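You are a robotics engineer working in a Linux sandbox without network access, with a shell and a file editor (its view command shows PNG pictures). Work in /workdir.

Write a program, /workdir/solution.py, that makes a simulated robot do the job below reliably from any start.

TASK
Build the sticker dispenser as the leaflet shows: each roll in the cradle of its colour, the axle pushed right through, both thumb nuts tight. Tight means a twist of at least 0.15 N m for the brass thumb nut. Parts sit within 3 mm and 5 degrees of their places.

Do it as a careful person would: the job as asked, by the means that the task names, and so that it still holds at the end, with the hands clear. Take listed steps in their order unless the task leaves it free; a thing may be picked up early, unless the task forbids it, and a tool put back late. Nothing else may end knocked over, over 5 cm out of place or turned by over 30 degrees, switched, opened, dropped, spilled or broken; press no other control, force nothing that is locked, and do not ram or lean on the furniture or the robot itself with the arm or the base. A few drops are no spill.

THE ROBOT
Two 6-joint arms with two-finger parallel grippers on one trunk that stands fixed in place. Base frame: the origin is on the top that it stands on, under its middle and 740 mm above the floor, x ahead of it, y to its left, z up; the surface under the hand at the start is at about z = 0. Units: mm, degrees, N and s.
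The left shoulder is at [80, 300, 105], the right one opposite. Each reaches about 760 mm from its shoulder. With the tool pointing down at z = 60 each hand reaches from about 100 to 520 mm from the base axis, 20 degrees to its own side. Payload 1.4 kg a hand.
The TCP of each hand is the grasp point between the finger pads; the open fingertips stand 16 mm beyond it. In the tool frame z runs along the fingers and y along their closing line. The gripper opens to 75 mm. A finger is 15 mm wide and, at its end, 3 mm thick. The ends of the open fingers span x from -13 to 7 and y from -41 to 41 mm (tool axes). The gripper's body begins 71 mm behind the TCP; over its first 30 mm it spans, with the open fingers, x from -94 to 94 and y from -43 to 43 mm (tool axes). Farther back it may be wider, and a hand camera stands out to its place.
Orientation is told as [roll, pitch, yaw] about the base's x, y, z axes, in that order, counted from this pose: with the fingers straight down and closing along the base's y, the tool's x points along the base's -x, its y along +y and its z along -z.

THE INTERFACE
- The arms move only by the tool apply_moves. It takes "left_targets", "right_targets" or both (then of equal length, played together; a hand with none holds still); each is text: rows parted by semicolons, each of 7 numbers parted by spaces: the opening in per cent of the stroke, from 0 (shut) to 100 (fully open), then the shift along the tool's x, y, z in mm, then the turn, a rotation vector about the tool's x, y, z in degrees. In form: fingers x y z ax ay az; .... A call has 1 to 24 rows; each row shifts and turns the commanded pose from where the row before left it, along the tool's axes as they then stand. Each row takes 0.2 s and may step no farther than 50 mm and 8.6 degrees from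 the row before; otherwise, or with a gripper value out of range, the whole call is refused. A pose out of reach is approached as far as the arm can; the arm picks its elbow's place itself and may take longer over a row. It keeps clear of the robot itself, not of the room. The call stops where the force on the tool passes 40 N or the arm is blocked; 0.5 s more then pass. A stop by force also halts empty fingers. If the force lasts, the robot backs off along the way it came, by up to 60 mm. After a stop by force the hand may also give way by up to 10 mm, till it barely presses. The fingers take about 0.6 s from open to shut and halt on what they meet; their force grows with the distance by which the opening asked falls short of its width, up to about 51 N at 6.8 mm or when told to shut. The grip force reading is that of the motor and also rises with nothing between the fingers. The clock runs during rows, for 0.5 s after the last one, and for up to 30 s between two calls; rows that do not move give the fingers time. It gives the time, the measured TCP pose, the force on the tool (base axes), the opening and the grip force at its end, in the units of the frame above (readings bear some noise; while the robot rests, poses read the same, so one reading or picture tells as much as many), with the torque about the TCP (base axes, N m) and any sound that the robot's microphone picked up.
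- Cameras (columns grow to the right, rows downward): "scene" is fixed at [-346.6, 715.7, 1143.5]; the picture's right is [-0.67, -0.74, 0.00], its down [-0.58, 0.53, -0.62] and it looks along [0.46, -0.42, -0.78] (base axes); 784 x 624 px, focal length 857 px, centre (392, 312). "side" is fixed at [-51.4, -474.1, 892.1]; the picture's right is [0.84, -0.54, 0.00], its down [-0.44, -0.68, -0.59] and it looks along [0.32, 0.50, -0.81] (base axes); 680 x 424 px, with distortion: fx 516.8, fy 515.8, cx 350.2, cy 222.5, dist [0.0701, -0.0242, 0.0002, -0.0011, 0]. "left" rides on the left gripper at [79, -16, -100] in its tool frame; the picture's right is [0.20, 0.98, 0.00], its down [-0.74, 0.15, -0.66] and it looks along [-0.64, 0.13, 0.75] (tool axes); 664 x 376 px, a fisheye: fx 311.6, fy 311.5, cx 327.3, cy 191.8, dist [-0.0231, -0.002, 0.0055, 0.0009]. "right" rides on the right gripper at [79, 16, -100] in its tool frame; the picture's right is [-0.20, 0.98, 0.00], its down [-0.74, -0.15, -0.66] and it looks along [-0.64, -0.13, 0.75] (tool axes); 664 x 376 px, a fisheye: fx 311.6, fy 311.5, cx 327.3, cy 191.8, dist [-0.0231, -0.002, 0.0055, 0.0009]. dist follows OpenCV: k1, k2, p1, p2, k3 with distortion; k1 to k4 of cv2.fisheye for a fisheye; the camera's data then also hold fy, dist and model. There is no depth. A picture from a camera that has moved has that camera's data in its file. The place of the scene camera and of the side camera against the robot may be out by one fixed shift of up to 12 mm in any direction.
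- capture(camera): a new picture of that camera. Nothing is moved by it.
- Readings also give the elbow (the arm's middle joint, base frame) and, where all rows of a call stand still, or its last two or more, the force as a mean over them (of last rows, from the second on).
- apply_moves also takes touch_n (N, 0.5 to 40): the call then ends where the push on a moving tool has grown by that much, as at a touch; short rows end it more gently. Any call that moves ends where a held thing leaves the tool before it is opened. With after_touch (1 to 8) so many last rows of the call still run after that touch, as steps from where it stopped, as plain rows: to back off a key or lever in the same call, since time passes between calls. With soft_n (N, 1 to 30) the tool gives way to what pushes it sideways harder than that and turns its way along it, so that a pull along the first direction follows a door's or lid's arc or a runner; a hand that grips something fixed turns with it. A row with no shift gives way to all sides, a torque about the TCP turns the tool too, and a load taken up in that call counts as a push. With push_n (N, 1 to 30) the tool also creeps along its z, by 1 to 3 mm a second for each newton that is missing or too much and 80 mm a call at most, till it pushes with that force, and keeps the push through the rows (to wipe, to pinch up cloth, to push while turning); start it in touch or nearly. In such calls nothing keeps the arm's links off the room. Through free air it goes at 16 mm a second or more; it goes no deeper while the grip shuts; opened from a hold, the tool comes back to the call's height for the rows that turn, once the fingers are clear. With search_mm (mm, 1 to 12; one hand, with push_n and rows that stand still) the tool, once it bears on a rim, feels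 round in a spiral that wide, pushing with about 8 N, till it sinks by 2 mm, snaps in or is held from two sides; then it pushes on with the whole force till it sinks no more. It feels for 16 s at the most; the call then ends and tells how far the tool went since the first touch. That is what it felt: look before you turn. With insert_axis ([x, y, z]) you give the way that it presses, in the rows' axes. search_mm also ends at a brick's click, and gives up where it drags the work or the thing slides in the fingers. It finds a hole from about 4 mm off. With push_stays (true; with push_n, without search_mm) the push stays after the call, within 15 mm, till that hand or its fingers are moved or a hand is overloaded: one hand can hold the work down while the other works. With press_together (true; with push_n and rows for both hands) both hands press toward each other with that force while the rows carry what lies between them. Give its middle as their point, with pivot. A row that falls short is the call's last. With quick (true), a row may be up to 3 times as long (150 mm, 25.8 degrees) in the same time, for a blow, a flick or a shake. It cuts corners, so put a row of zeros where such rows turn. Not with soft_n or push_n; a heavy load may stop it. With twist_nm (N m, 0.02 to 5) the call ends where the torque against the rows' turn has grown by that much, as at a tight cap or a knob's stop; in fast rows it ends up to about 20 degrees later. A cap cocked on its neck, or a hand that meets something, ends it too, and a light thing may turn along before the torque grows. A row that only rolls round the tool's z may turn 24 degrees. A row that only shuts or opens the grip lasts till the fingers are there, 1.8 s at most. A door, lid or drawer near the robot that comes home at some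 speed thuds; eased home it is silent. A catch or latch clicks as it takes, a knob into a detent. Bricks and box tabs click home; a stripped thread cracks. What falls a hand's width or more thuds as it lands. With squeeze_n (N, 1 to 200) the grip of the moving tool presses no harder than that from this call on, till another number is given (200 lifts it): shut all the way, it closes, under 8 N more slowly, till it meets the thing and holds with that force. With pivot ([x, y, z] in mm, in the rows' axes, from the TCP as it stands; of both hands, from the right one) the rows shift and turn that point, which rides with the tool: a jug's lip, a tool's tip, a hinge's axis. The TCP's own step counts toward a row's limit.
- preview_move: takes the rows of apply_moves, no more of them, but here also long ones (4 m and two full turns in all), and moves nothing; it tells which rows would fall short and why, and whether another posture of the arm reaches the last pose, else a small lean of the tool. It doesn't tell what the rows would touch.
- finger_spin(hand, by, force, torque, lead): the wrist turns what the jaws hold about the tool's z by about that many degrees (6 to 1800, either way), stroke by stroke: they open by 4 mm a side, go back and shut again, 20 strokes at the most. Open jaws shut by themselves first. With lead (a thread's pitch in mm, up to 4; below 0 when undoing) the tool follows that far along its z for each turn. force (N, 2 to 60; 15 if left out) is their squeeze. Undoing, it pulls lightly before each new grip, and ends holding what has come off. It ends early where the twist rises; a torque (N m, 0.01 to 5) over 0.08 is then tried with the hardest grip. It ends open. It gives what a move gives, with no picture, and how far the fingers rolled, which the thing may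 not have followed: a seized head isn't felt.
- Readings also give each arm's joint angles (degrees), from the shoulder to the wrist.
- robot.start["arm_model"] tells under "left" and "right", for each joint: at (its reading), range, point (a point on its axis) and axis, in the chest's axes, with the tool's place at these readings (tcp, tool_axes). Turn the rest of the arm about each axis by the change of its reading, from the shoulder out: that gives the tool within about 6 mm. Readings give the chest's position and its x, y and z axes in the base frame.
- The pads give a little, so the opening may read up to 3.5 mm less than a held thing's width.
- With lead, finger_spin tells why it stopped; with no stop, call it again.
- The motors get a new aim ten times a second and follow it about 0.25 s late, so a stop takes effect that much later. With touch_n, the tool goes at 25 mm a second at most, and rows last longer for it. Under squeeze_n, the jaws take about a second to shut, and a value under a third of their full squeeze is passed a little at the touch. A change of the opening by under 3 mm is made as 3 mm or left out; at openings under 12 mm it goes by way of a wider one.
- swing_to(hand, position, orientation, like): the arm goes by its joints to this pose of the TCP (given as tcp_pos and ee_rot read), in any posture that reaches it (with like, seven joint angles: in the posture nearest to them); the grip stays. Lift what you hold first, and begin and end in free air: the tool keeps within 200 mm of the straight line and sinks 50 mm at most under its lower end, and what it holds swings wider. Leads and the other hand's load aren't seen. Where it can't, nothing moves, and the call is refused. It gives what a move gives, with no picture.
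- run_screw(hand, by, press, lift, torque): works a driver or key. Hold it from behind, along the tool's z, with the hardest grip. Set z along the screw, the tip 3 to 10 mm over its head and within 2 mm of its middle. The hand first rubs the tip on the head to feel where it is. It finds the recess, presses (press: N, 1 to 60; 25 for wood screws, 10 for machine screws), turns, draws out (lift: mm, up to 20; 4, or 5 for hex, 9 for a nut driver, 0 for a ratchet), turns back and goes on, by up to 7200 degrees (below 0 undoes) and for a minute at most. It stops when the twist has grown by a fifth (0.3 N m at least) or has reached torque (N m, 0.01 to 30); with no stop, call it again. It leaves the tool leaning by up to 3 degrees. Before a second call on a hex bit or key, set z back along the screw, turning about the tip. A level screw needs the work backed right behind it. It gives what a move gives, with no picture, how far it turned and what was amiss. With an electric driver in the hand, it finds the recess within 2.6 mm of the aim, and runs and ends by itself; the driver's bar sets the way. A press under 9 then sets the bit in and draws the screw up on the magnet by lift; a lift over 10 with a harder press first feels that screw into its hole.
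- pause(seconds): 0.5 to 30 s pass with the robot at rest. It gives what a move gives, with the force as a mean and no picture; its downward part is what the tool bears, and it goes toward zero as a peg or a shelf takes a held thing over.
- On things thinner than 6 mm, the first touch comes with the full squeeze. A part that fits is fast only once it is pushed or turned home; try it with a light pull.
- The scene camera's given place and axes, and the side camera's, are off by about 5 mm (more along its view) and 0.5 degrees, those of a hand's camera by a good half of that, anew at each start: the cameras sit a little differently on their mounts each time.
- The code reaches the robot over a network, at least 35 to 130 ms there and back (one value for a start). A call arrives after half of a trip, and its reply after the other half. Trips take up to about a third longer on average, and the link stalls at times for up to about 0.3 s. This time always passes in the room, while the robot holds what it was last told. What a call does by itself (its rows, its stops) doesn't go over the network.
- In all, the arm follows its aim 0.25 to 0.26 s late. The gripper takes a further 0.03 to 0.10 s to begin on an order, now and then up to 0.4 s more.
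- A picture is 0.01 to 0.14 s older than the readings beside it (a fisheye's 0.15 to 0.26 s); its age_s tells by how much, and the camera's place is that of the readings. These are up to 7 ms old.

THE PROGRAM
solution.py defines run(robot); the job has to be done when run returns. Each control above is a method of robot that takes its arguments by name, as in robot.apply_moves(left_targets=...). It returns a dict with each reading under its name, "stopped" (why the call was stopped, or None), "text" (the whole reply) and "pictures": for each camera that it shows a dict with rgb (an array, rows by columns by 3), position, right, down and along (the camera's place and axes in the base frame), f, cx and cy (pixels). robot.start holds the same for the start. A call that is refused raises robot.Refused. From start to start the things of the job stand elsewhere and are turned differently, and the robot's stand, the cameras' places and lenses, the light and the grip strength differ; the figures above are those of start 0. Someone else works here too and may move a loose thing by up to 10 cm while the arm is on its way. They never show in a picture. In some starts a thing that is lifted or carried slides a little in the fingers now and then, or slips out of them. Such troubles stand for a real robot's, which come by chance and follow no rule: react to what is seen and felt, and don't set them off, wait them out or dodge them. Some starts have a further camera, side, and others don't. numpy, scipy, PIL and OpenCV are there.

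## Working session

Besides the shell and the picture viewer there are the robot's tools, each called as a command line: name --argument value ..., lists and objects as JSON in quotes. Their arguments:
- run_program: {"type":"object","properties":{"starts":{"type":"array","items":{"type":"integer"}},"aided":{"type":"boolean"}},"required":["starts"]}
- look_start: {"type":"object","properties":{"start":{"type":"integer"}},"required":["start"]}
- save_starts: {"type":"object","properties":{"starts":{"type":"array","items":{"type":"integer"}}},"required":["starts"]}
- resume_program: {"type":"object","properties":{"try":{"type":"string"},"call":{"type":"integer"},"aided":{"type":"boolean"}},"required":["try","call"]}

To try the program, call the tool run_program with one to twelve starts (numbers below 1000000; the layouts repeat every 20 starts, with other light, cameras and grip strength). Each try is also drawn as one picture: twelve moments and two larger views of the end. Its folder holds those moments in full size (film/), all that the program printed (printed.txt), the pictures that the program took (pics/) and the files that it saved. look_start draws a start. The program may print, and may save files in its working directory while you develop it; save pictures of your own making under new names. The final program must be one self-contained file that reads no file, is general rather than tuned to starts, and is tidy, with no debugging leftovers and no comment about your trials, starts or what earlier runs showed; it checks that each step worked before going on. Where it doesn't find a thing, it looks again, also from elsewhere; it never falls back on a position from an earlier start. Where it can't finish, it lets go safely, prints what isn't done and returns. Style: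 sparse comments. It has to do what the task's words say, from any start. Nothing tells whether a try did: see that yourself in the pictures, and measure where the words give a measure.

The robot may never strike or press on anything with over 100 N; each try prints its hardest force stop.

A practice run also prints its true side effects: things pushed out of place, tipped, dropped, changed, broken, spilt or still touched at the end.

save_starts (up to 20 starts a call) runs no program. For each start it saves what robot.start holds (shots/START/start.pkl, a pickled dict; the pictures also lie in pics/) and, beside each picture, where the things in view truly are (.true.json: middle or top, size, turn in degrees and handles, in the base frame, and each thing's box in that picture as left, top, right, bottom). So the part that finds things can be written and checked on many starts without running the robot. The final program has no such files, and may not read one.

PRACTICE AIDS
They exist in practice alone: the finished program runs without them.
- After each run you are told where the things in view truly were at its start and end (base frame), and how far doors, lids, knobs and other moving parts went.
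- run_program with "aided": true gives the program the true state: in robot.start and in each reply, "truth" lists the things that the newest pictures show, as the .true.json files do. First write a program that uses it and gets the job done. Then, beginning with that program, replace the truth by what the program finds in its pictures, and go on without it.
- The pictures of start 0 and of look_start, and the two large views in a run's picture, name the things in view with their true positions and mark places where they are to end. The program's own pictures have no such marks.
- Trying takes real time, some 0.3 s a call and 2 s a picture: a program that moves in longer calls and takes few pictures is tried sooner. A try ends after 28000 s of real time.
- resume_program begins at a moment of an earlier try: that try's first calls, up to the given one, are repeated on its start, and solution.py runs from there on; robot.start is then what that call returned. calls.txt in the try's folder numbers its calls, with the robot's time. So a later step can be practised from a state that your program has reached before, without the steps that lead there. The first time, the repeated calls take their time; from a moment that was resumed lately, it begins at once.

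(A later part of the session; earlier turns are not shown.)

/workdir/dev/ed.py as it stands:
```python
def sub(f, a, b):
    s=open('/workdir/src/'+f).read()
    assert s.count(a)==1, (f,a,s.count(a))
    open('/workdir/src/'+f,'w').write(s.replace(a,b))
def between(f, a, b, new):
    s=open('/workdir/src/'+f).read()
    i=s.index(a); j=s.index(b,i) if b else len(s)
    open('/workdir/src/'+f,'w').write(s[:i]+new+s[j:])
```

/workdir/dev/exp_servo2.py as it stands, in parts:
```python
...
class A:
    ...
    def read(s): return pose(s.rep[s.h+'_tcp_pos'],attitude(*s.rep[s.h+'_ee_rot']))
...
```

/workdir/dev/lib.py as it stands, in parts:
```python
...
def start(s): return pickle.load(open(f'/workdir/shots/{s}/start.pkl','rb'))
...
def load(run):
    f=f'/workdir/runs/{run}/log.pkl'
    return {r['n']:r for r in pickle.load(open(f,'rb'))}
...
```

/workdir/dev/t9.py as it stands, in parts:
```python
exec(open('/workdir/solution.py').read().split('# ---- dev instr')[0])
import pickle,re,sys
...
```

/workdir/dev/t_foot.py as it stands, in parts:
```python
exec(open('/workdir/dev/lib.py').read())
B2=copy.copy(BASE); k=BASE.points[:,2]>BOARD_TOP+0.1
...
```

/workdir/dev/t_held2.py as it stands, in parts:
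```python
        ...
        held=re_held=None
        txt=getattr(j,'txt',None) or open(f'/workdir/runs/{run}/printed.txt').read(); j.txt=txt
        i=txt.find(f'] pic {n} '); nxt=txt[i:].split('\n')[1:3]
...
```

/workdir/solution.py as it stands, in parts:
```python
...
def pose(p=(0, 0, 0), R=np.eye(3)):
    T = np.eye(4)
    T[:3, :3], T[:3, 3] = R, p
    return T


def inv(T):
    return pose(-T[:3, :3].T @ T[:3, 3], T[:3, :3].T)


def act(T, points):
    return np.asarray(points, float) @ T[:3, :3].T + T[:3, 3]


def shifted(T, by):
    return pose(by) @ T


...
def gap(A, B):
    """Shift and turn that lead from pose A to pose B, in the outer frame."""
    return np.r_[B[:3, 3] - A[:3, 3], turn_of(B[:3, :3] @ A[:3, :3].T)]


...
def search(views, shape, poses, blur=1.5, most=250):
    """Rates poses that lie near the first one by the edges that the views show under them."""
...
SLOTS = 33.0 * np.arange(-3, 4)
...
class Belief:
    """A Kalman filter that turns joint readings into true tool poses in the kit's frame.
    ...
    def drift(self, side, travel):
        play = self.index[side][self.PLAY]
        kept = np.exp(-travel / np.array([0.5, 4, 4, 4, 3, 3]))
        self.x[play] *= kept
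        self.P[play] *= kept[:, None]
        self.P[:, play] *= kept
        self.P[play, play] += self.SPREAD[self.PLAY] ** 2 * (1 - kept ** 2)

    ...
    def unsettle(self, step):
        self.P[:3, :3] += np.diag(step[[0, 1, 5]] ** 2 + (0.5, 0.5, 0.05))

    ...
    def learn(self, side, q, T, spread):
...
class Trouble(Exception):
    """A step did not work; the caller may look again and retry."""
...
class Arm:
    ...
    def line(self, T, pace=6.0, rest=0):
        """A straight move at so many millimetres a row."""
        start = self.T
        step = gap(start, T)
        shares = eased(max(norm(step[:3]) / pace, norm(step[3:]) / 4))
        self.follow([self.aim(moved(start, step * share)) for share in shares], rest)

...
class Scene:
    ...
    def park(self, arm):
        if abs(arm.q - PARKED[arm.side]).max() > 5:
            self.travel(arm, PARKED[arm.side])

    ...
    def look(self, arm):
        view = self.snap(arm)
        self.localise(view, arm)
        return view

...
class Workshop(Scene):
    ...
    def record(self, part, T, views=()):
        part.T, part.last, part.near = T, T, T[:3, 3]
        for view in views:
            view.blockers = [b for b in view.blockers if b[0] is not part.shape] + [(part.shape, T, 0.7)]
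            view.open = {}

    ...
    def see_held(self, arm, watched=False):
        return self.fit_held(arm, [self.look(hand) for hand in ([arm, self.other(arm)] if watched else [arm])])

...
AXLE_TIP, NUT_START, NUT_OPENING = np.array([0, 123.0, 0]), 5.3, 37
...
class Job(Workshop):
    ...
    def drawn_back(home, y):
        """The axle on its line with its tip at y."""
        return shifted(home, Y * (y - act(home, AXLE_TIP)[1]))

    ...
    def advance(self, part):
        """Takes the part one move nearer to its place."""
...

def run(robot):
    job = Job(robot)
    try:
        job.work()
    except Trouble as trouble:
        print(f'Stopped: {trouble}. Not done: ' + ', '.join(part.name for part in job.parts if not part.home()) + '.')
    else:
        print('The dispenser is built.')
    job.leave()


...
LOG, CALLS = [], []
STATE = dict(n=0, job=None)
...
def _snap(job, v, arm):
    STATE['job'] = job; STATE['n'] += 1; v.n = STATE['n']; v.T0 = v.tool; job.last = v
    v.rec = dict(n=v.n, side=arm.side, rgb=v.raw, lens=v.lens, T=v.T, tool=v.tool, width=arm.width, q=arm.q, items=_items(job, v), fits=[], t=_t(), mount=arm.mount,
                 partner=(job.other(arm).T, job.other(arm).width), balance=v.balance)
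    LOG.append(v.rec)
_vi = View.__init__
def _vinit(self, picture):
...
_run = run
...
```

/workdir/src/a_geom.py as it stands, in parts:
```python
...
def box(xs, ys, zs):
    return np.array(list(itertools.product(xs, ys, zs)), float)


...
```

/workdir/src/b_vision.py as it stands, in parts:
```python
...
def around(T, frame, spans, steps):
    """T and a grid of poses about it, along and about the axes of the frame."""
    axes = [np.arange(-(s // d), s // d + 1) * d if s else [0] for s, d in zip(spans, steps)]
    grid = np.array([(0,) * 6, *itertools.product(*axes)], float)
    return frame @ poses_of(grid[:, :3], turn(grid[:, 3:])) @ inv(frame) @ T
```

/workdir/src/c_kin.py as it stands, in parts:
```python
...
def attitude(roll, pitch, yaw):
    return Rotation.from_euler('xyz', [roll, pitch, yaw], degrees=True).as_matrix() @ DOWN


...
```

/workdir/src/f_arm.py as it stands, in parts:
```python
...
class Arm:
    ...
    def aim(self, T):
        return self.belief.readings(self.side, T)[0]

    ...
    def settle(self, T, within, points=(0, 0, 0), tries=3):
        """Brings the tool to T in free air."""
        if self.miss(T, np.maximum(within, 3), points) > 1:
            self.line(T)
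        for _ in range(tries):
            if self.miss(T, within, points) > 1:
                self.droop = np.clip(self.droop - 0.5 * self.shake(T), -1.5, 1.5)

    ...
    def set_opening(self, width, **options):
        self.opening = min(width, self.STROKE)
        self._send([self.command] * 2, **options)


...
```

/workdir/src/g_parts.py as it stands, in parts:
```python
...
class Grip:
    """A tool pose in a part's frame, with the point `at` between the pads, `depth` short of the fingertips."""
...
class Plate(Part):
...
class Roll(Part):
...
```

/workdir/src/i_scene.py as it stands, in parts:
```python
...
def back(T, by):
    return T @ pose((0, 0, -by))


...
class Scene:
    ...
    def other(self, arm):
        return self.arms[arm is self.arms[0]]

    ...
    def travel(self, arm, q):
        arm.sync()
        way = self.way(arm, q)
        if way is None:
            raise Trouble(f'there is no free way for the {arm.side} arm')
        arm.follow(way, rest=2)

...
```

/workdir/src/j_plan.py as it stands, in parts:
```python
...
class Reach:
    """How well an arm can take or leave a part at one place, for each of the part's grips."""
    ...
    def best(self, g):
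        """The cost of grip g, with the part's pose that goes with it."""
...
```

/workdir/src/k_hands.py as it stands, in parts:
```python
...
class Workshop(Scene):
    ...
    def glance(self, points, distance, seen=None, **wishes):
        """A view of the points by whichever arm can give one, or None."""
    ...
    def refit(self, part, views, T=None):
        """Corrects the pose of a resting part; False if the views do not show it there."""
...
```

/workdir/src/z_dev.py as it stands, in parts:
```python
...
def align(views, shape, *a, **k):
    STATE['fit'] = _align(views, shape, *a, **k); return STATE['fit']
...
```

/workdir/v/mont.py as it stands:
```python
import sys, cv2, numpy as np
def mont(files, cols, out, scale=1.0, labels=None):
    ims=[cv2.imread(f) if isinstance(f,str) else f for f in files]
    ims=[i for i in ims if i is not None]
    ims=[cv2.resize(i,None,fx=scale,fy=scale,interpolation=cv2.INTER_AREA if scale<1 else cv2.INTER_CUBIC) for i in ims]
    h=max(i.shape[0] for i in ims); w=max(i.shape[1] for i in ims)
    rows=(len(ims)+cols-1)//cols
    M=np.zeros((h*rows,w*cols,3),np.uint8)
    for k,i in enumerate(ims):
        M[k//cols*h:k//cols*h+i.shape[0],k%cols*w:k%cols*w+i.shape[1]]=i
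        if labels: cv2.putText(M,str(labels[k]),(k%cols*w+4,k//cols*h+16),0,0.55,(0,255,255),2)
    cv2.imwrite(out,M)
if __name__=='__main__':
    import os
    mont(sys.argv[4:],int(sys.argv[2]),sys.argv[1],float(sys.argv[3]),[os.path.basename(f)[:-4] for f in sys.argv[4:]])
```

View /workdir/v/m.png

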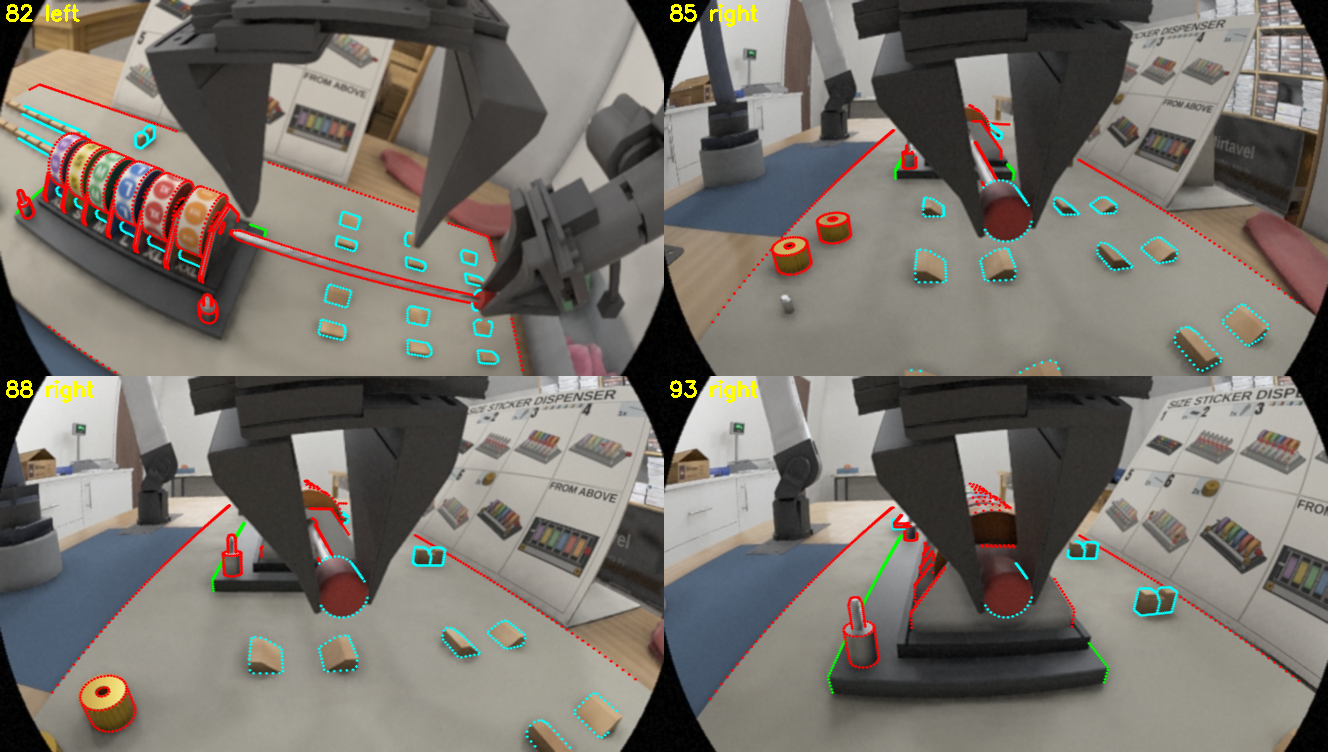

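```bash
cd /workdir && cat > dev/resume.py <<'EOF'
"""python dev/resume.py RUN (PIC | 'PLAN axle') [experiment file]: builds solution.py that resumes there; prints the call."""
import sys, base64, zlib, re
exec(open('/workdir/dev/lib.py').read())
run, at = sys.argv[1], sys.argv[2]
text = open(f'/workdir/runs/{run}/printed.txt').read()
if not at.isdigit():
    at = re.findall(r'\] pic (\d+) ', text[:text.index(at)])[-1]
n = int(at)
log = load(run)
b = Belief()
first = log[min(log)]
boot = first.get('boot')
if boot:
    b.kit, b.x, b.P = boot
else:
    k = [float(v) for v in re.findall(r'^kit \[(.*)\]', text, re.M)[-1].split()]
    b.kit = pose((k[0], k[1], 0))
qs, board = {}, np.eye(4)
for m in sorted(log):
    r = log[m]
    if m > n: break
    if r['side'] in qs: b.drift(r['side'], abs(r['q'] - qs[r['side']]))
    qs[r['side']] = r['q']
    if 'board' not in r or re.search(rf'\] pic {m} .*NOT LOCATED', text): continue
    step = gap(np.eye(4), r['board'] @ inv(board)); board = r['board']
    if abs(step).max() > 0.01: b.unsettle(step)
    b.learn(r['side'], r['q'], r['tool'], np.diag([.25, .25, .3, .07, .07, .07]) ** 2)
r = log[n]
parts = {name: T for name, _, T in r['items']}
parts.update({name: T for name, _, T in r['fits']})
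arms = {}
for side in ('left', 'right'):
    q = [x for m, x in sorted(log.items()) if x['side'] == side and (m <= n or boot)]
    q = ([x for x in q if x['n'] <= n] or q or [None])[-1]
    arms[side] = dict(mount=q['mount'], balance=q['balance'], lens=q['lens']) if q else first['arms'][side]
state = dict(kit=b.kit, x=b.x, P=b.P, board=board, parts=parts, arms=arms)
calls = [l.split() for l in open(f'/workdir/runs/{run}/calls.txt')]
caps = [c for c in calls if c[3] == 'capture']
call = r.get('call') or int(caps[n - 1][0])
src = ''.join(open(f).read() for f in sorted(glob.glob('/workdir/src/[a-z]_*.py')))
def plain(v):
    if isinstance(v, dict): return '{' + ', '.join(f'{k!r}: {plain(x)}' for k, x in v.items()) + '}'
    if isinstance(v, np.ndarray): return f'np.array({v.tolist()!r})'
    return repr(v.item() if isinstance(v, np.generic) else v)
src += f'\nBOOT = {plain(state)}\nCALL0 = {call}\n' + (open(sys.argv[3]).read() if len(sys.argv) > 3 else '')
open('/workdir/solution.py', 'w').write(src)
print('try', run, 'call', call, 'pic', n, 't', r['t'], [' '.join(c) for c in calls if c[0] == str(call)])
EOF
python - <<'EOF'
exec(open('/workdir/dev/ed.py').read())
sub('z_dev', "def run(robot):\n    t = time.time()\n    try:\n        _run(robot)", '''BOOT, CALL0, experiment = None, 0, None
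class Proxy:
    def __init__(self, robot): self._r, self.n, self.start, self.Refused = robot, CALL0, dict(robot.start), robot.Refused
    def __getattr__(self, name):
        f = getattr(self._r, name)
        def g(**k):
            self.n += 1
            return f(**k)
        return g
def truth(job, label=''):
    r = job.robot.capture(camera='scene')
    if not r.get('truth'): return
    things = sorted(r['truth'], key=lambda t: t['centre'][1])
    base = [t for t in things if 'base' in t['name']]
    o = np.array(base[0]['centre']) * (1, 1, 0) + (13, 0, 0) if base else 0
    print('TRUTH', label, 'base', base and (base[0]['centre'], base[0].get('turn')))
    for kind, unit_ in (('plate', 0), ('roll', 16.5), ('axle', 0)):
        print('   ', kind, [(round(t['centre'][0] - o[0]), round((t['centre'][1] - o[1] - unit_ + 16.5) % 33 - 16.5, 1), t['centre'][2], t.get('tilt')) for t in things if kind in t['name']])
_survey = Job.survey
def _sv(self):
    if not BOOT: return _survey(self)
    b = self.belief; b.kit, b.x, b.P, self.board = BOOT['kit'], BOOT['x'], BOOT['P'], BOOT['board']
    STATE['job'] = self; STATE['boot'] = (b.kit, b.x.copy(), b.P.copy())
    for arm in self.arms:
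        arm.mount, arm.balance = BOOT['arms'][arm.side]['mount'], BOOT['arms'][arm.side]['balance']
    for p in self.parts:
        if p.name in BOOT['parts']: self.record(p, BOOT['parts'][p.name])
    if experiment:
        experiment(self); raise Trouble('experiment over')
Job.survey = _sv
def run(robot):
    t = time.time()
    robot = Proxy(robot)
    if BOOT:
        robot.start['pictures'] = {s: {**a['lens'], 'rgb': np.zeros((376, 664, 3), 'u1')} for s, a in BOOT['arms'].items()}
    try:
        _run(robot)''')
sub('z_dev', "    LOG.append(v.rec)\n", "    v.rec['call'] = job.robot.n\n    if not LOG and BOOT: v.rec.update(boot=STATE['boot'], arms=BOOT['arms'])\n    LOG.append(v.rec)\n")
EOF
python - <<'EOF'
exec(open('/workdir/dev/lib.py').read())
import json
f=glob.glob('/workdir/shots/1/**/*scene*.true.json',recursive=True)[0]
d=json.load(open(f)); d=d if isinstance(d,list) else d.get('things',d)
for t in d[:40]:
    if any(k in t['name'] for k in('base','axle','orange')): print(t)
print([t['name'] for t in d])
EOF
grep -c capture runs/019_start41/calls.txt; tail -2 runs/019_start41/printed.txt | head -1; grep -c "preview" runs/019_start41/calls.txt
```

```text
{'name': 'orange sticker roll', 'centre': [322.0, -250.0, 40.0], 'size': [22.0, 55.0, 55.0], 'yaw': -122.0, 'tilt': 0, 'foot_top_z': [12.0, 67.0], 'box': [534, 235, 557, 266]}
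{'name': 'steel axle', 'centre': [460.0, 80.0, 28.0], 'size': [246.0, 20.0, 20.0], 'yaw': -90.0, 'tilt': 0, 'foot_top_z': [18.0, 38.0], 'box': [294, 260, 412, 320]}
['divider plate', 'divider plate', 'divider plate', 'divider plate', 'divider plate', 'divider plate', 'divider plate', 'purple sticker roll', 'yellow sticker roll', 'green sticker roll', 'blue sticker roll', 'red sticker roll', 'orange sticker roll', 'steel axle', 'peel bar', 'brass thumb nut']
153
real 1665s cpu 91s pics 153
3Traceback (most recent call last):
  File "<stdin>", line 2, in <module>
  File "<string>", line 2, in sub
FileNotFoundError: [Errno 2] No such file or directory: '/workdir/src/z_dev'
```

```bash
cd /workdir && cat dev/ed.py && python - <<'EOF'
exec(open('/workdir/dev/ed.py').read())
sub('z_dev.py', "def run(robot):\n    t = time.time()\n    try:\n        _run(robot)", '''BOOT, CALL0, experiment = None, 0, None
class Proxy:
    def __init__(self, robot): self._r, self.n, self.start, self.Refused = robot, CALL0, dict(robot.start), robot.Refused
    def __getattr__(self, name):
        f = getattr(self._r, name)
        def g(**k):
            self.n += 1
            return f(**k)
        return g
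def truth(job, label=''):
    r = job.robot.capture(camera='scene')
    if not r.get('truth'): return
    things = sorted(r['truth'], key=lambda t: t['centre'][1])
    o = (inv(job.belief.base()) @ job.board)[:2, 3]
    o = [min(v, key=lambda a: abs(a - c)) for v, c in zip(((280, 330), range(-70, 181, 50)), o)]
    print('TRUTH', label, o)
    for kind, unit_ in (('plate', 0), ('roll', 16.5), ('axle', 0)):
        print('   ', kind, *[f"{t['centre'][0] - o[0]:.0f},{(t['centre'][1] - o[1] - unit_ + 16.5) % 33 - 16.5:.1f},{t['centre'][2]:.0f}/{t.get('tilt')}" for t in things if kind in t['name']], sep='  ')
_survey = Job.survey
def _sv(self):
    if not BOOT: return _survey(self)
    b = self.belief; b.kit, b.x, b.P, self.board = BOOT['kit'], BOOT['x'], BOOT['P'], BOOT['board']
    STATE['job'] = self; STATE['boot'] = (b.kit, b.x.copy(), b.P.copy())
    for arm in self.arms:
        arm.mount, arm.balance = BOOT['arms'][arm.side]['mount'], BOOT['arms'][arm.side]['balance']
    for p in self.parts:
        if p.name in BOOT['parts']: self.record(p, BOOT['parts'][p.name])
    if experiment:
        experiment(self); raise Trouble('experiment over')
Job.survey = _sv
def run(robot):
    t = time.time()
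    robot = Proxy(robot)
    if BOOT:
        robot.start['pictures'] = {s: {**a['lens'], 'rgb': np.zeros((376, 664, 3), 'u1')} for s, a in BOOT['arms'].items()}
    try:
        _run(robot)''')
sub('z_dev.py', "    LOG.append(v.rec)\n", "    v.rec['call'] = job.robot.n\n    if not LOG and BOOT: v.rec.update(boot=STATE['boot'], arms=BOOT['arms'])\n    LOG.append(v.rec)\n")
EOF
cat > dev/e1.py <<'EOF'

def experiment(job):
    truth(job, 'before')
    _line = Arm.line
    def push_axle(self, arm, home):
        for y in SLOTS[SLOTS > act(arm.T @ arm.hold, AXLE_TIP)[1] - 5]:
            arm.line(self.drawn_back(home, y + 11) @ inv(arm.hold), 4, rest=1)
            self.look(arm)
            truth(job, f'past {y}')
        self.see_held(arm)
        for dy in (0, 4.8, 0.4):
            arm.line(shifted(home, dy * Y) @ inv(arm.hold), 2, rest=2)
            self.see_held(arm)
            truth(job, f'at {dy}')
        return True
    Job.push_axle = push_axle
    job.advance(job.axle)
    job.park(job.arms[1]); job.park(job.arms[0])
    truth(job, 'released')
EOF
python dev/resume.py 019_start41 'PLAN axle' dev/e1.py; tail -c 1500 solution.py | head -c 300
```

```text
def sub(f, a, b):
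    s=open('/workdir/src/'+f).read()
    assert s.count(a)==1, (f,a,s.count(a))
    open('/workdir/src/'+f,'w').write(s.replace(a,b))
def between(f, a, b, new):
    s=open('/workdir/src/'+f).read()
    i=s.index(a); j=s.index(b,i) if b else len(s)
    open('/workdir/src/'+f,'w').write(s[:i]+new+s[j:])
try 019_start41 call 279 pic 77 t 474.7 ['279 474.7 s capture']
5, 'dist': np.array([-0.0231, -0.002, 0.0055, 0.0009]), 'model': 'fisheye', 'age_s': 0.204}}, 'right': {'mount': np.array([[-0.20189219647127216, -0.7359393792892526, -0.6462451322952891, 74.13054449688909], [0.9794077492297911, -0.15173255592560111, -0.13318292766312326, 16.967541153084845], [-4.18
```

resume_program --try "019_start41" --call 279 --aided true

```text
start 41: the program ran to its end; ended at 575 s after 70 calls; force stops 0; side effects: none; picture: runs/020_start41/film.png
truly, at the start (base frame, mm): divider plate middle [390.0, 490.0, 36.0], turned 0.0 degrees; divider plate middle [390.0, 451.0, 36.0], turned 0.0 degrees; divider plate middle [390.0, 412.0, 36.0], turned 0.0 degrees; divider plate middle [390.0, 373.0, 36.0], turned 0.0 degrees; divider plate middle [390.0, 334.0, 36.0], turned 0.0 degrees; divider plate middle [390.0, 295.0, 36.0], turned 0.0 degrees; divider plate middle [390.0, 256.0, 36.0], turned 0.0 degrees; purple sticker roll middle [482.0, -213.0, 40.0], turned -4.0 degrees; yellow sticker roll middle [315.0, -135.0, 40.0], turned -90.0 degrees; green sticker roll middle [474.0, -317.0, 40.0], turned -177.0 degrees; blue sticker roll middle [366.0, -76.0, 40.0], turned 85.0 degrees; red sticker roll middle [315.0, -305.0, 40.0], turned -90.0 degrees; orange sticker roll middle [322.0, -250.0, 40.0], turned -122.0 degrees; steel axle middle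 [460.0, 80.0, 28.0], turned -90.0 degrees; peel bar middle [250.0, 375.0, 27.0], turned -90.0 degrees; brass thumb nut middle [230.0, -180.0, 18.0], turned -90.0 degrees
truly, at the end (base frame, mm): divider plate middle [329.0, 179.0, 46.0], turned 0.0 degrees; divider plate middle [329.0, 148.0, 46.0], turned 0.0 degrees; divider plate middle [330.0, 113.0, 46.0], turned 0.0 degrees; divider plate middle [330.0, 82.0, 46.0], turned 0.0 degrees; divider plate middle [330.0, 49.0, 46.0], turned 0.0 degrees; divider plate middle [329.0, 16.0, 46.0], turned 0.0 degrees; divider plate middle [329.0, -17.0, 46.0], turned 0.0 degrees; purple sticker roll middle [330.0, 164.0, 58.0], turned 90.0 degrees; yellow sticker roll middle [330.0, 130.0, 58.0], turned -90.0 degrees; green sticker roll middle [329.0, 98.0, 58.0], turned -90.0 degrees; blue sticker roll middle [330.0, 65.0, 58.0], turned 90.0 degrees; red sticker roll middle [329.0, 32.0, 58.0], turned 90.0 degrees; orange sticker roll middle [329.0, 1.0, 58.0], turned -90.0 degrees; steel axle middle [329.0, 82.0, 57.0], turned -90.0 degrees; peel bar middle [250.0, 375.0, 27.0], turned -90.0 degrees; brass thumb nut middle [230.0, -180.0, 18.0], turned -90.0 degrees
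```

```bash
cd /workdir && grep -vE "shake|pic [0-9]+" runs/020_start41/printed.txt | cut -c1-170
```

```text
    REPLY None ['taken']
    REPLY None ['taken']
TRUTH before [330, 80]
     plate  0,0.0,46/0  0,0.0,46/0  0,0.0,46/0  0,0.0,46/0  0,0.0,46/0  -1,0.0,46/0  -1,0.0,46/0
     roll  -1,-0.5,58/0  -1,0.5,58/0  0,0.5,58/18  -1,1.5,58/0  0,0.5,58/0  -1,0.5,58/0
     axle  130,0.0,28/0
PLAN axle right cost 5.1 final w 19.6 z [ 0.    0.5  -0.87] [ 0.15  0.5  -0.85] 1.8s
  [482] travel left [ 20. -20.  95.  80.   0.   0.] err [-0.6 -0.8  0.   0.1  0.  -0.1]
  [487] travel right [26. 36. 70. 60. 26. 59.] err [ 0.7 -1.7  0.  -0.1 -0.1 -0. ]
  refit axle ok 0.48 n163 [130.2   2.1  27.3] off 133.3 mm 0.1 deg
    line err [-1.8 -0.1 -0.2  0.2  0.2 -0.1] F [-2.1, -1.1, 1.3]
    line err [-1.  -0.8  1.6  0.3  0.4  0.1] F [-0.1, -1.1, 2.6]
    opening 0 -> 18.6 51.9
    line err [-1.6 -2.3 -4.5 -1.1  0.7 -0.1] F [-1.8, -0.1, -3.7]
  [499] travel right [ -3.  -8. 123.  57.  30.  92.] err [-2.9 -4.8 -2.4 -0.9  0.6  0.2]
  held axle 0.51/53 v1 sure at [  -3.9 -234.1   10.5   -1.2    0.     0.3] hold [-99.   -0.2  67.3] chg [0.2 0.2 0.3]
  watch True
  LOOSEN ('right', 0.016)
  held axle 0.66/233 v2 sure at [  -3.8 -235.     9.4   -1.4    0.     0.1] hold [-98.3  -0.3  67.1] chg [ 0.7 -0.2  0.2]
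    line err [-2.4 -3.5 -2.  -0.8  0.8 -0.3] F [0.2, -0.8, 1.3]
    line err [-3.7 -3.2 -3.8 -0.8  1.1 -0.5] F [2.9, -1.9, 1.1]
  held axle 0.67/235 v2 sure at [  -0.9 -229.4    0.5   -0.2   -0.     0.2] hold [-98.3  -0.1  66.7] chg [ 0.1 -0.4 -0.1]
  held axle 0.67/224 v2 sure at [  -1.5 -228.9    0.3    0.2    0.     0.5] hold [-98.6   0.3  66.5] chg [-0.3 -0.2 -0.3]
  held axle 0.72/244 v2 sure at [  -0.3 -230.2   -0.1   -0.1    0.    -0.2] hold [-98.6   0.2  66.2] chg [-0.  -0.3 -0.1]
  [534] travel left [ 20. -20.  95.  80.   0.   0.] err [-2.7  0.3  0.9 -0.2 -0.4 -0. ]
    line err [-0.5 -0.2  1.   0.1  0.2 -0.3] F [4.1, -2.4, -0.1]
TRUTH past -99.0 [330, 80]
     plate  0,0.0,46/0  0,0.0,46/0  0,0.0,46/0  0,0.0,46/0  0,0.0,46/0  -1,0.0,46/0  -1,0.0,46/0
     roll  -1,-0.5,58/0  -1,0.5,58/0  0,0.5,58/18  -1,1.5,58/0  0,0.5,58/0  -1,0.5,58/0
     axle  0,-14.0,58/10
    line err [-1.5 -0.3  0.  -0.2  0.4 -0.2] F [2.3, -1.4, 0.1]
TRUTH past -66.0 [330, 80]
     plate  0,0.0,46/0  -1,0.0,46/0  0,0.0,46/0  0,0.0,46/0  0,0.0,46/0  -1,0.0,46/0  -1,0.0,46/0
     roll  -1,-0.5,58/0  -1,0.5,58/0  0,0.5,58/18  -1,1.5,58/0  0,0.5,58/0  -1,0.5,58/0
     axle  -1,-14.0,57/9
    line err [-1.7  0.5 -1.5  0.2  0.3 -0.1] F [-2.4, -2.0, 0.4]
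TRUTH past -33.0 [330, 80]
     plate  -1,2.0,46/6  -1,2.0,46/6  0,2.0,46/6  0,0.0,46/0  0,0.0,46/0  -1,0.0,46/0  -1,0.0,46/0
     roll  -1,0.5,58/0  -1,0.5,58/0  0,0.5,58/18  -1,1.5,58/0  0,0.5,58/0  -1,0.5,58/0
     axle  -2,-13.0,56/9
    line err [ 0.5 -0.6 -0.4 -0.1  0.5  0.2] F [-3.4, -3.1, -1.3]
TRUTH past 0.0 [330, 80]
     plate  -1,2.0,46/7  -1,2.0,46/6  0,2.0,46/6  0,0.0,46/0  0,0.0,46/0  -1,0.0,46/0  -1,0.0,46/0
     roll  -1,1.5,58/0  -1,0.5,58/0  0,0.5,58/18  -1,1.5,58/0  0,0.5,58/0  -1,0.5,58/0
     axle  0,-14.0,57/9
    line err [-0.5  0.6 -0.1 -0.2  0.3  0.2] F [-3.2, -2.6, -1.0]
TRUTH past 33.0 [330, 80]
     plate  -1,2.0,46/7  -1,2.0,46/6  0,2.0,46/6  0,2.0,46/7  0,0.0,46/0  -1,0.0,46/0  -1,0.0,46/0
     roll  -1,1.5,58/0  -1,1.5,58/0  0,0.5,58/18  -1,1.5,58/0  0,0.5,58/0  -1,0.5,58/0
     axle  0,-13.0,57/9
    line err [-0.6  0.   0.5 -0.3  0.4  0.1] F [-0.9, -1.6, -0.2]
TRUTH past 66.0 [330, 80]
     plate  -1,2.0,46/7  -1,2.0,46/7  -1,2.0,46/6  0,2.0,46/7  0,0.0,46/0  -1,2.0,46/6  -1,0.0,46/0
     roll  -1,1.5,58/0  -1,1.5,58/0  0,1.5,58/18  -1,1.5,58/0  0,0.5,58/0  0,0.5,58/0
     axle  0,-14.0,57/9
    line err [-1.2 -1.5  0.3 -0.3  0.2 -0. ] F [-2.4, -3.7, -0.9]
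TRUTH past 99.0 [330, 80]
     plate  -1,2.0,46/7  -1,2.0,46/7  -1,2.0,46/6  0,2.0,46/7  0,0.0,46/0  -1,2.0,46/6  -1,0.0,46/0
     roll  -1,1.5,58/0  -1,1.5,58/0  0,1.5,58/18  -1,1.5,58/0  0,0.5,58/0  0,1.5,58/0
     axle  -1,-15.0,57/10
  held axle 0.60/23 v1 sure at [ -0.3 -15.2  -0.1  -0.4   0.   -0.1] hold [-98.5   0.   66.4] chg [0.1 0.2 0.1]
    line err [-0.1  1.7  0.4 -0.3  0.1 -0. ] F [-2.7, -3.9, -0.8]
  BASE SLID (array([ 1.67,  1.4 ,  0.  ,  0.  ,  0.  , -0.14]),)
  held axle 0.60/17 v1 sure at [ 0.4  1.9 -0.6 -0.5 -0.  -0.1] hold [-98.5   0.   66.4] chg [-0.  0.  0.]
TRUTH at 0 [330, 80]
     plate  -1,2.0,46/7  -1,2.0,46/7  -1,2.0,46/6  0,2.0,46/7  0,0.0,46/0  -1,2.0,46/7  -1,0.0,46/0
     roll  -1,1.5,58/0  -1,1.5,58/0  0,1.5,58/18  -1,1.5,58/0  0,0.5,58/0  0,1.5,58/0
     axle  0,2.0,57/10
    line err [ 0.1 -0.4  0.6 -0.5  0.1 -0.2] F [-2.2, -4.4, -2.1]
  held axle 0.64/17 v1 sure at [ 0.7  4.2 -0.5 -0.5  0.  -0.3] hold [-98.5  -0.   66.5] chg [-0.  0.  0.]
TRUTH at 4.8 [330, 80]
     plate  0,3.0,46/9  -1,2.0,46/7  -1,2.0,46/6  0,2.0,46/7  0,0.0,46/0  -1,3.0,46/7  -1,0.0,46/0
     roll  -1,2.5,58/0  -1,1.5,58/0  0,1.5,58/18  -1,1.5,58/0  0,0.5,58/0  0,1.5,58/0
     axle  0,4.0,57/9
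    line err [ 0.1  0.2  0.3 -0.3  0.  -0.4] F [3.1, 4.1, 1.2]
  held axle 0.59/16 v1 sure at [-0.5  1.8 -0.6 -0.3 -0.  -0.2] hold [-98.5   0.   66.6] chg [-0.   0.1  0. ]
TRUTH at 0.4 [330, 80]
     plate  -1,2.0,46/6  -1,2.0,46/5  -1,2.0,46/5  0,2.0,46/6  0,0.0,46/0  -1,2.0,46/7  -1,0.0,46/0
     roll  -1,3.5,58/1  -1,1.5,58/0  0,1.5,58/18  -1,1.5,58/0  0,0.5,58/0  0,1.5,58/0
     axle  -1,2.0,57/10
    opening 32 -> 31.9 0.1
    line err [ 0.2  0.5 -1.4 -0.3  0.1 -0. ] F [-0.8, 0.9, -2.2]
  refit axle ok 0.77 n42 [-0.5  2.4 56.5] off 1.7 mm 0.4 deg
  [575] travel right [-20. -20.  95.  80.   0.   0.] err [ 1.8  0.9  1.4  0.1 -0.3 -0. ]
TRUTH released [330, 80]
     plate  -1,2.0,46/6  -1,2.0,46/5  0,2.0,46/5  0,2.0,46/6  0,0.0,46/0  -1,2.0,46/7  -1,0.0,46/0
     roll  -1,3.5,58/1  -1,1.5,58/0  0,1.5,58/18  -1,1.5,58/0  0,0.5,58/0  0,1.5,58/0
     axle  -1,2.0,57/0
Stopped: experiment over. Not done: peel bar, thumb nut 1, thumb nut 2.
END 575
kit [325.26  84.05   0.  ]
real 136s cpu 17s pics 23
                                                                                                                                                                          
```

```bash
cd /workdir && cat > dev/e2.py <<'EOF'

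Plate.pinches = [Grip(attitude(0, lean, 0), (36.5 - lean / 10, 0, -6 + lean / 10), 5, 3, 22, 22) for lean in (0, 10, 20, 30)]
Roll.pinches = [Grip(attitude(0, lean, 0), (0, 0, 0), -19.5, 22, 32, 32) for lean in (-20, -10, 0, 10, 20)]
def see_row(self):
    views = [v for v in (self.glance(box((-36, 0, 36), (y - 60, y, y + 60), [72]), 190, along=Z) for y in (-55, 55)) if v]
    for plate in self.plates:
        foot = plate.goal @ pose(-20 * Z)
        poses = around(plate.goal, foot, (0, 0, 0, 9, 0, 0), (1, 1, 1, 1, 1, 1))
        start = poses[search(views, plate.shape, poses, 1, 150).argmax()]
        fit = align(views, plate.shape, plate.goal, (0.7, 0.4, 0.3, 5, 0.3, 0.5), foot, (3, 2, 2), start)
        print('   lean', plate.name, f'{fit.share:.2f}/{fit.count:.0f}', gap(plate.goal, fit.T).round(1))
        self.record(plate, fit.T, views)
    for part in self.rolls[::-1] + [self.axle]:
        self.refit(part, views)
def square(self, part):
    obstacles = self.obstacles(without=part)
    reaches = [Reach(self, arm, part, part.goal, True, obstacles, lambda tools: [], grips=part.pinches) for arm in self.arms]
    options = [(*r.best(g), r.arm, grip) for r in reaches for g, grip in enumerate(r.grips)]
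    cost, T, arm, grip = min(options, key=lambda o: o[0])
    tool = T @ grip.T
    print('SQUARE', part.name, arm.side, cost, tool[:3, 2], tool[:3, 3])
    self.park(self.other(arm))
    arm.opening = grip.wide
    self.travel(arm, arm.aim(back(tool, 42)))
    self.look(arm)
    arm.line(back(tool, 20))
    arm.settle(back(tool, 20), (1.5, 0.8, 3))
    self.look(arm)
    arm.line(tool, rest=1)
    self.look(arm)
    arm.set_opening(0, squeeze_n=20)
    arm.set_opening(grip.wide)
    arm.line(back(tool, 42))
    self.record(part, part.goal)
def experiment(job):
    see_row(job)
    truth(job, 'before')
    for p in (job.plates[5], job.plates[3], job.plates[2], job.plates[1], job.plates[0], job.rolls[-1]):
        square(job, p)
        truth(job, p.name)
    see_row(job)
    job.park(job.arms[1]); job.park(job.arms[0])
    truth(job, 'end')
EOF
head -3 runs/020_start41/calls.txt; tail -3 runs/020_start41/calls.txt; grep -c pic runs/020_start41/printed.txt; python dev/resume.py 020_start41 'released' dev/e2.py
```

```text
1 0.8 s swing_to
2 3.4 s apply_moves
3 4.2 s swing_to
347 570.7 s swing_to
348 574.9 s apply_moves
349 574.9 s capture
25
try 020_start41 call 346 pic 23 t 569.5 ['346 569.6 s capture']
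```

resume_program --try "020_start41" --call 346 --aided true

```text
start 41: the program ran to its end; ended at 691 s after 90 calls; force stops 0; side effects: none; picture: runs/021_start41/film.png
truly, at the start (base frame, mm): divider plate middle [390.0, 490.0, 36.0], turned 0.0 degrees; divider plate middle [390.0, 451.0, 36.0], turned 0.0 degrees; divider plate middle [390.0, 412.0, 36.0], turned 0.0 degrees; divider plate middle [390.0, 373.0, 36.0], turned 0.0 degrees; divider plate middle [390.0, 334.0, 36.0], turned 0.0 degrees; divider plate middle [390.0, 295.0, 36.0], turned 0.0 degrees; divider plate middle [390.0, 256.0, 36.0], turned 0.0 degrees; purple sticker roll middle [482.0, -213.0, 40.0], turned -4.0 degrees; yellow sticker roll middle [315.0, -135.0, 40.0], turned -90.0 degrees; green sticker roll middle [474.0, -317.0, 40.0], turned -177.0 degrees; blue sticker roll middle [366.0, -76.0, 40.0], turned 85.0 degrees; red sticker roll middle [315.0, -305.0, 40.0], turned -90.0 degrees; orange sticker roll middle [322.0, -250.0, 40.0], turned -122.0 degrees; steel axle middle [460.0, 80.0, 28.0], turned -90.0 degrees; peel bar middle [250.0, 375.0, 27.0], turned -90.0 degrees; brass thumb nut middle [230.0, -180.0, 18.0], turned -90.0 degrees
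truly, at the end (base frame, mm): divider plate middle [329.0, 179.0, 46.0], turned 0.0 degrees; divider plate middle [330.0, 146.0, 46.0], turned 0.0 degrees; divider plate middle [330.0, 113.0, 46.0], turned 0.0 degrees; divider plate middle [329.0, 80.0, 46.0], turned 0.0 degrees; divider plate middle [329.0, 47.0, 46.0], turned 0.0 degrees; divider plate middle [330.0, 14.0, 46.0], turned 0.0 degrees; divider plate middle [329.0, -19.0, 46.0], turned 0.0 degrees; purple sticker roll middle [330.0, 164.0, 58.0], turned 90.0 degrees; yellow sticker roll middle [330.0, 130.0, 58.0], turned -90.0 degrees; green sticker roll middle [329.0, 98.0, 58.0], turned -90.0 degrees; blue sticker roll middle [329.0, 65.0, 58.0], turned 90.0 degrees; red sticker roll middle [329.0, 32.0, 58.0], turned 90.0 degrees; orange sticker roll middle [329.0, -3.0, 58.0], turned -90.0 degrees; steel axle middle [329.0, 78.0, 57.0], turned -90.0 degrees; peel bar middle [250.0, 375.0, 27.0], turned -90.0 degrees; brass thumb nut middle [230.0, -180.0, 18.0], turned -90.0 degrees
```

```bash
cd /workdir && grep -vE "pic [0-9]+|taken" runs/021_start41/printed.txt | cut -c1-170
```

```text
  [575] travel right [-20. -20.  95.  80.   0.   0.] err [ 1.3 -0.6  1.6 -0.3 -0.2 -0.3]
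  BASE SLID (array([-1.23, -1.4 ,  0.  ,  0.  ,  0.  ,  0.26]),)
   lean plate 1 0.89/58 [-0.1  2.3 -0.2 -6.3 -0.  -0.1]
   lean plate 2 0.84/66 [-0.2  2.  -0.1 -5.4 -0.  -0.1]
   lean plate 3 0.90/105 [-0.3  1.9 -0.1 -4.9  0.   0.1]
   lean plate 4 0.81/158 [-0.2  2.4 -0.1 -6.4 -0.  -0.1]
   lean plate 5 0.82/128 [-0.3  0.1  0.1 -0.2  0.  -0. ]
   lean plate 6 0.22/15 [-0.1 -1.5 -0.1  4.2 -0.   0. ]
   lean plate 7 0.83/109 [-0.5  0.1  0.  -0.   0.  -0.1]
  refit orange roll ok 0.83 n113 [ -0.9 -79.   58.2] off 3.6 mm 1.6 deg
  refit red roll ok 0.77 n121 [ -0.8 -47.8  58.5] off 1.9 mm 0.2 deg
  refit blue roll ok 0.81 n125 [ -0.1 -15.2  58.5] off 1.5 mm 0.2 deg
  refit green roll ok 0.76 n103 [-1.1 18.5 58.1] off 2.2 mm 0.2 deg
  refit yellow roll ok 0.86 n122 [-0.7 50.2 58.2] off 1.0 mm 0.4 deg
  refit purple roll ok 0.64 n114 [-0.4 84.  58.5] off 1.6 mm 0.2 deg
  refit axle ok 0.73 n95 [-0.1  2.9 55.4] off 2.7 mm 0.4 deg
TRUTH before [330, 80]
     plate  -1,2.0,46/6  -1,2.0,46/5  0,2.0,46/5  0,2.0,46/6  0,0.0,46/0  -1,2.0,46/7  -1,0.0,46/0
     roll  -1,3.5,58/1  -1,1.5,58/0  0,1.5,58/18  -1,1.5,58/0  0,0.5,58/0  0,1.5,58/0
     axle  -1,2.0,57/0
SQUARE plate 6 left 0.3836380673192926 [ 0.  0. -1.] [36.5 66.  50.3]
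  [588] travel left [-23.  23.  84.  71.  -2.  23.] err [-0.1  2.4 -3.   0.3  0.3 -0.1]
    line err [ 0.2  1.  -0.5  0.2  0.2 -0.3] F [0.3, 0.3, 0.8]
    shake [ 0.2  1.  -0.5  0.2  0.2 -0.3] -> [-0.3  0.7 -1.2 -0.   0.3  0.1]
    line err [-1.   0.2  0.3 -0.1  0.   0.1] F [0.6, -0.4, 1.3]
    opening 0 -> 2.3 22.4
    opening 22 -> 22.0 0.1
    line err [-0.  -0.1  0.1  0.2  0.2 -0. ] F [0.8, 0.5, -3.1]
TRUTH plate 6 [330, 80]
     plate  -1,0.0,46/0  -1,0.0,46/0  0,0.0,46/0  0,0.0,46/0  0,0.0,46/0  0,0.0,46/0  -1,0.0,46/0
     roll  -1,3.5,58/1  -1,1.5,58/0  0,1.5,58/18  -1,1.5,58/0  0,0.5,58/0  0,1.5,58/0
     axle  -1,-1.0,57/0
SQUARE plate 4 left 0.544345020368255 [ 0.  0. -1.] [36.5  0.  50.3]
  [604] travel left [-32.  31.  73.  75.  -3.  31.] err [-1.7  0.9  0.2  0.1 -0.1  0.1]
    line err [-1.1 -0.2  0.4 -0.  -0.   0.1] F [0.2, -0.1, 1.1]
    line err [-0.4 -0.3  0.2  0.  -0.1  0.1] F [0.0, -0.9, 1.9]
    opening 0 -> 2.3 22.3
    opening 22 -> 22.0 0.1
    line err [-1.1 -0.1  0.   0.1  0.1 -0.1] F [-1.3, 1.0, -3.1]
TRUTH plate 4 [330, 80]
     plate  -1,0.0,46/0  -1,0.0,46/0  -1,0.0,46/0  -1,0.0,46/0  0,0.0,46/0  0,0.0,46/0  -1,0.0,46/0
     roll  -1,3.5,58/1  -1,1.5,58/0  0,1.5,58/18  -1,1.5,58/0  0,0.5,58/0  0,1.5,58/0
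     axle  -1,-1.0,57/0
SQUARE plate 3 left 0.5477011119098484 [ 0.  0. -1.] [ 36.5 -33.   50.3]
  [617] travel left [-36.  35.  65.  77.  -3.  35.] err [-1.5  0.3 -1.4 -0.  -0.1  0.2]
    line err [-1.3  0.2  0.6 -0.  -0.1  0.1] F [0.6, 0.1, 0.6]
    line err [-0.6  0.2  1.  -0.  -0.1 -0.1] F [0.1, 0.9, 2.6]
    opening 0 -> 2.3 21.9
    opening 22 -> 22.0 0.0
    line err [-0.6 -0.3 -1.4 -0.   0.1 -0.3] F [1.6, -0.5, -2.3]
TRUTH plate 3 [330, 80]
     plate  -1,0.0,46/0  -1,0.0,46/0  -1,0.0,46/1  -1,0.0,46/0  0,0.0,46/0  0,0.0,46/0  -1,0.0,46/0
     roll  -1,2.5,58/0  -1,1.5,58/1  -1,1.5,58/18  -1,1.5,58/0  0,0.5,58/0  0,1.5,58/0
     axle  -1,-2.0,57/0
SQUARE plate 2 left 0.6711680836639826 [ 0.  0. -1.] [ 36.5 -66.   50.3]
  [629] travel left [-39.  41.  55.  81.  -3.  39.] err [-0.   0.7  1.2 -0.1  0.   0. ]
    line err [0.1 0.6 0.6 0.2 0.4 0. ] F [3.3, -2.4, 2.1]
    line err [ 0.3  0.   1.8  0.   0.  -0.1] F [5.5, -2.9, 2.4]
    opening 0 -> 2.3 21.8
    opening 22 -> 22.0 0.0
    line err [ 0.2 -0.9  2.1 -0.2 -0.5  0. ] F [-1.9, 2.4, -0.2]
TRUTH plate 2 [330, 80]
     plate  -1,0.0,46/0  0,0.0,46/0  -1,0.0,46/0  -1,0.0,46/0  0,0.0,46/0  0,0.0,46/0  -1,0.0,46/0
     roll  -1,3.5,58/1  -1,1.5,58/1  -1,1.5,58/18  -1,1.5,58/0  0,0.5,58/0  0,1.5,58/0
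     axle  -1,-2.0,57/0
SQUARE plate 1 right 1.1045978736577275 [ 0.  0. -1.] [ 36.5 -99.   50.3]
  [644] travel left [ 20. -20.  95.  80.   0.   0.] err [-1.7  0.3 -1.5  0.1 -0.3  0.2]
  [649] travel right [ 39.  42.  54.  84.  -1. -40.] err [-1.  -2.6  1.6  0.1 -0.2 -0.2]
    line err [-1.6 -1.8 -0.5 -0.2  0.1 -0.1] F [1.7, 1.0, 1.5]
    shake [-1.6 -1.8 -0.5 -0.2  0.1 -0.1] -> [ 0.5  0.4  0.3 -0.   0.  -0. ]
    line err [-0.4 -0.5 -0.6 -0.1  0.1 -0. ] F [5.8, 3.4, 1.3]
    opening 0 -> 2.3 22.4
    opening 22 -> 22.0 0.1
    line err [ 0.2 -0.1 -0.1  0.3 -0.3 -0. ] F [-5.3, -4.4, -2.5]
TRUTH plate 1 [330, 80]
     plate  -1,0.0,46/0  0,0.0,46/0  -1,0.0,46/0  -1,0.0,46/0  0,0.0,46/0  0,0.0,46/0  -1,0.0,46/0
     roll  -1,3.5,58/1  -1,1.5,58/1  -1,1.5,58/18  -1,1.5,58/0  0,0.5,58/0  0,1.5,58/0
     axle  -1,-2.0,57/0
SQUARE orange roll right 0.6783988632903303 [ 0.17  0.   -0.98] [ -6.04 -82.5   91.77]
  [665] travel right [ 48.  28.  66.  79.  -8. -49.] err [ 1.4 -2.7 -0.7  0.1  0.1 -0.2]
    line err [ 0.1 -0.7  2.8  0.3 -0.2 -0.2] F [1.3, 0.4, 2.5]
    line err [-1.2 -0.4  0.3 -0.   0.1  0. ] F [0.0, 0.1, 1.2]
    opening 0 -> 21.7 20.3
    opening 32 -> 31.5 0.0
    line err [ 0.4 -0.5 -2.8 -0.3  0.   0. ] F [-2.8, -4.1, -4.7]
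TRUTH orange roll [330, 80]
     plate  -1,0.0,46/0  0,0.0,46/0  -1,0.0,46/0  -1,0.0,46/0  0,0.0,46/0  0,0.0,46/0  -1,0.0,46/0
     roll  -1,-0.5,58/0  -1,1.5,58/1  -1,1.5,58/18  -1,1.5,58/0  0,0.5,58/0  0,1.5,58/0
     axle  -1,-2.0,57/0
  [679] travel right [-20. -20.  95.  80.   0.   0.] err [ 1.7  0.4  0.2 -0.1 -0.  -0.1]
   lean plate 1 0.80/73 [-0.3  0.2 -0.  -0.6 -0.  -0. ]
   lean plate 2 0.79/116 [-0.1  0.2 -0.  -0.3 -0.  -0.1]
   lean plate 3 0.81/130 [-0.4 -0.1 -0.1  0.1 -0.   0. ]
   lean plate 4 0.79/153 [-0.4  0.   0.  -0.2 -0.  -0.2]
   lean plate 5 0.80/119 [-0.4  0.   0.  -0.4 -0.   0. ]
   lean plate 6 0.82/116 [-0.2  0.1 -0.  -0.5 -0.  -0. ]
   lean plate 7 0.81/89 [-0.6  0.1 -0.  -0.3 -0.  -0.1]
  refit orange roll ok 0.80 n117 [ -0.6 -82.9  57.7] off 0.6 mm 0.4 deg
  refit red roll ok 0.84 n115 [ -0.7 -48.2  58.1] off 1.4 mm 0.4 deg
  refit blue roll ok 0.87 n118 [ -0.8 -15.   57.7] off 1.6 mm 0.2 deg
  refit green roll ok 0.71 n109 [-0.8 18.4 57.7] off 2.0 mm 0.1 deg
  refit yellow roll ok 0.87 n123 [-0.6 50.3 57.6] off 0.9 mm 0.6 deg
  refit purple roll ok 0.62 n94 [-0.3 84.2 58.1] off 1.8 mm 0.7 deg
  refit axle ok 0.70 n78 [-0.1 -0.5 54.8] off 1.4 mm 0.8 deg
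  [691] travel left [ 20. -20.  95.  80.   0.   0.] err [-2.5 -1.8 -2.1  0.1  0.6 -0.1]
TRUTH end [330, 80]
     plate  -1,0.0,46/0  0,0.0,46/0  -1,0.0,46/0  -1,0.0,46/0  0,0.0,46/0  0,0.0,46/0  -1,0.0,46/0
     roll  -1,-0.5,58/0  -1,1.5,58/1  -1,1.5,58/18  -1,1.5,58/0  0,0.5,58/0  0,1.5,58/0
     axle  -1,-2.0,57/0
Stopped: experiment over. Not done: peel bar, thumb nut 1, thumb nut 2.
END 691
kit [324.33  85.18   0.  ]
real 102s cpu 12s pics 22
                                                                                                                                                                          
```

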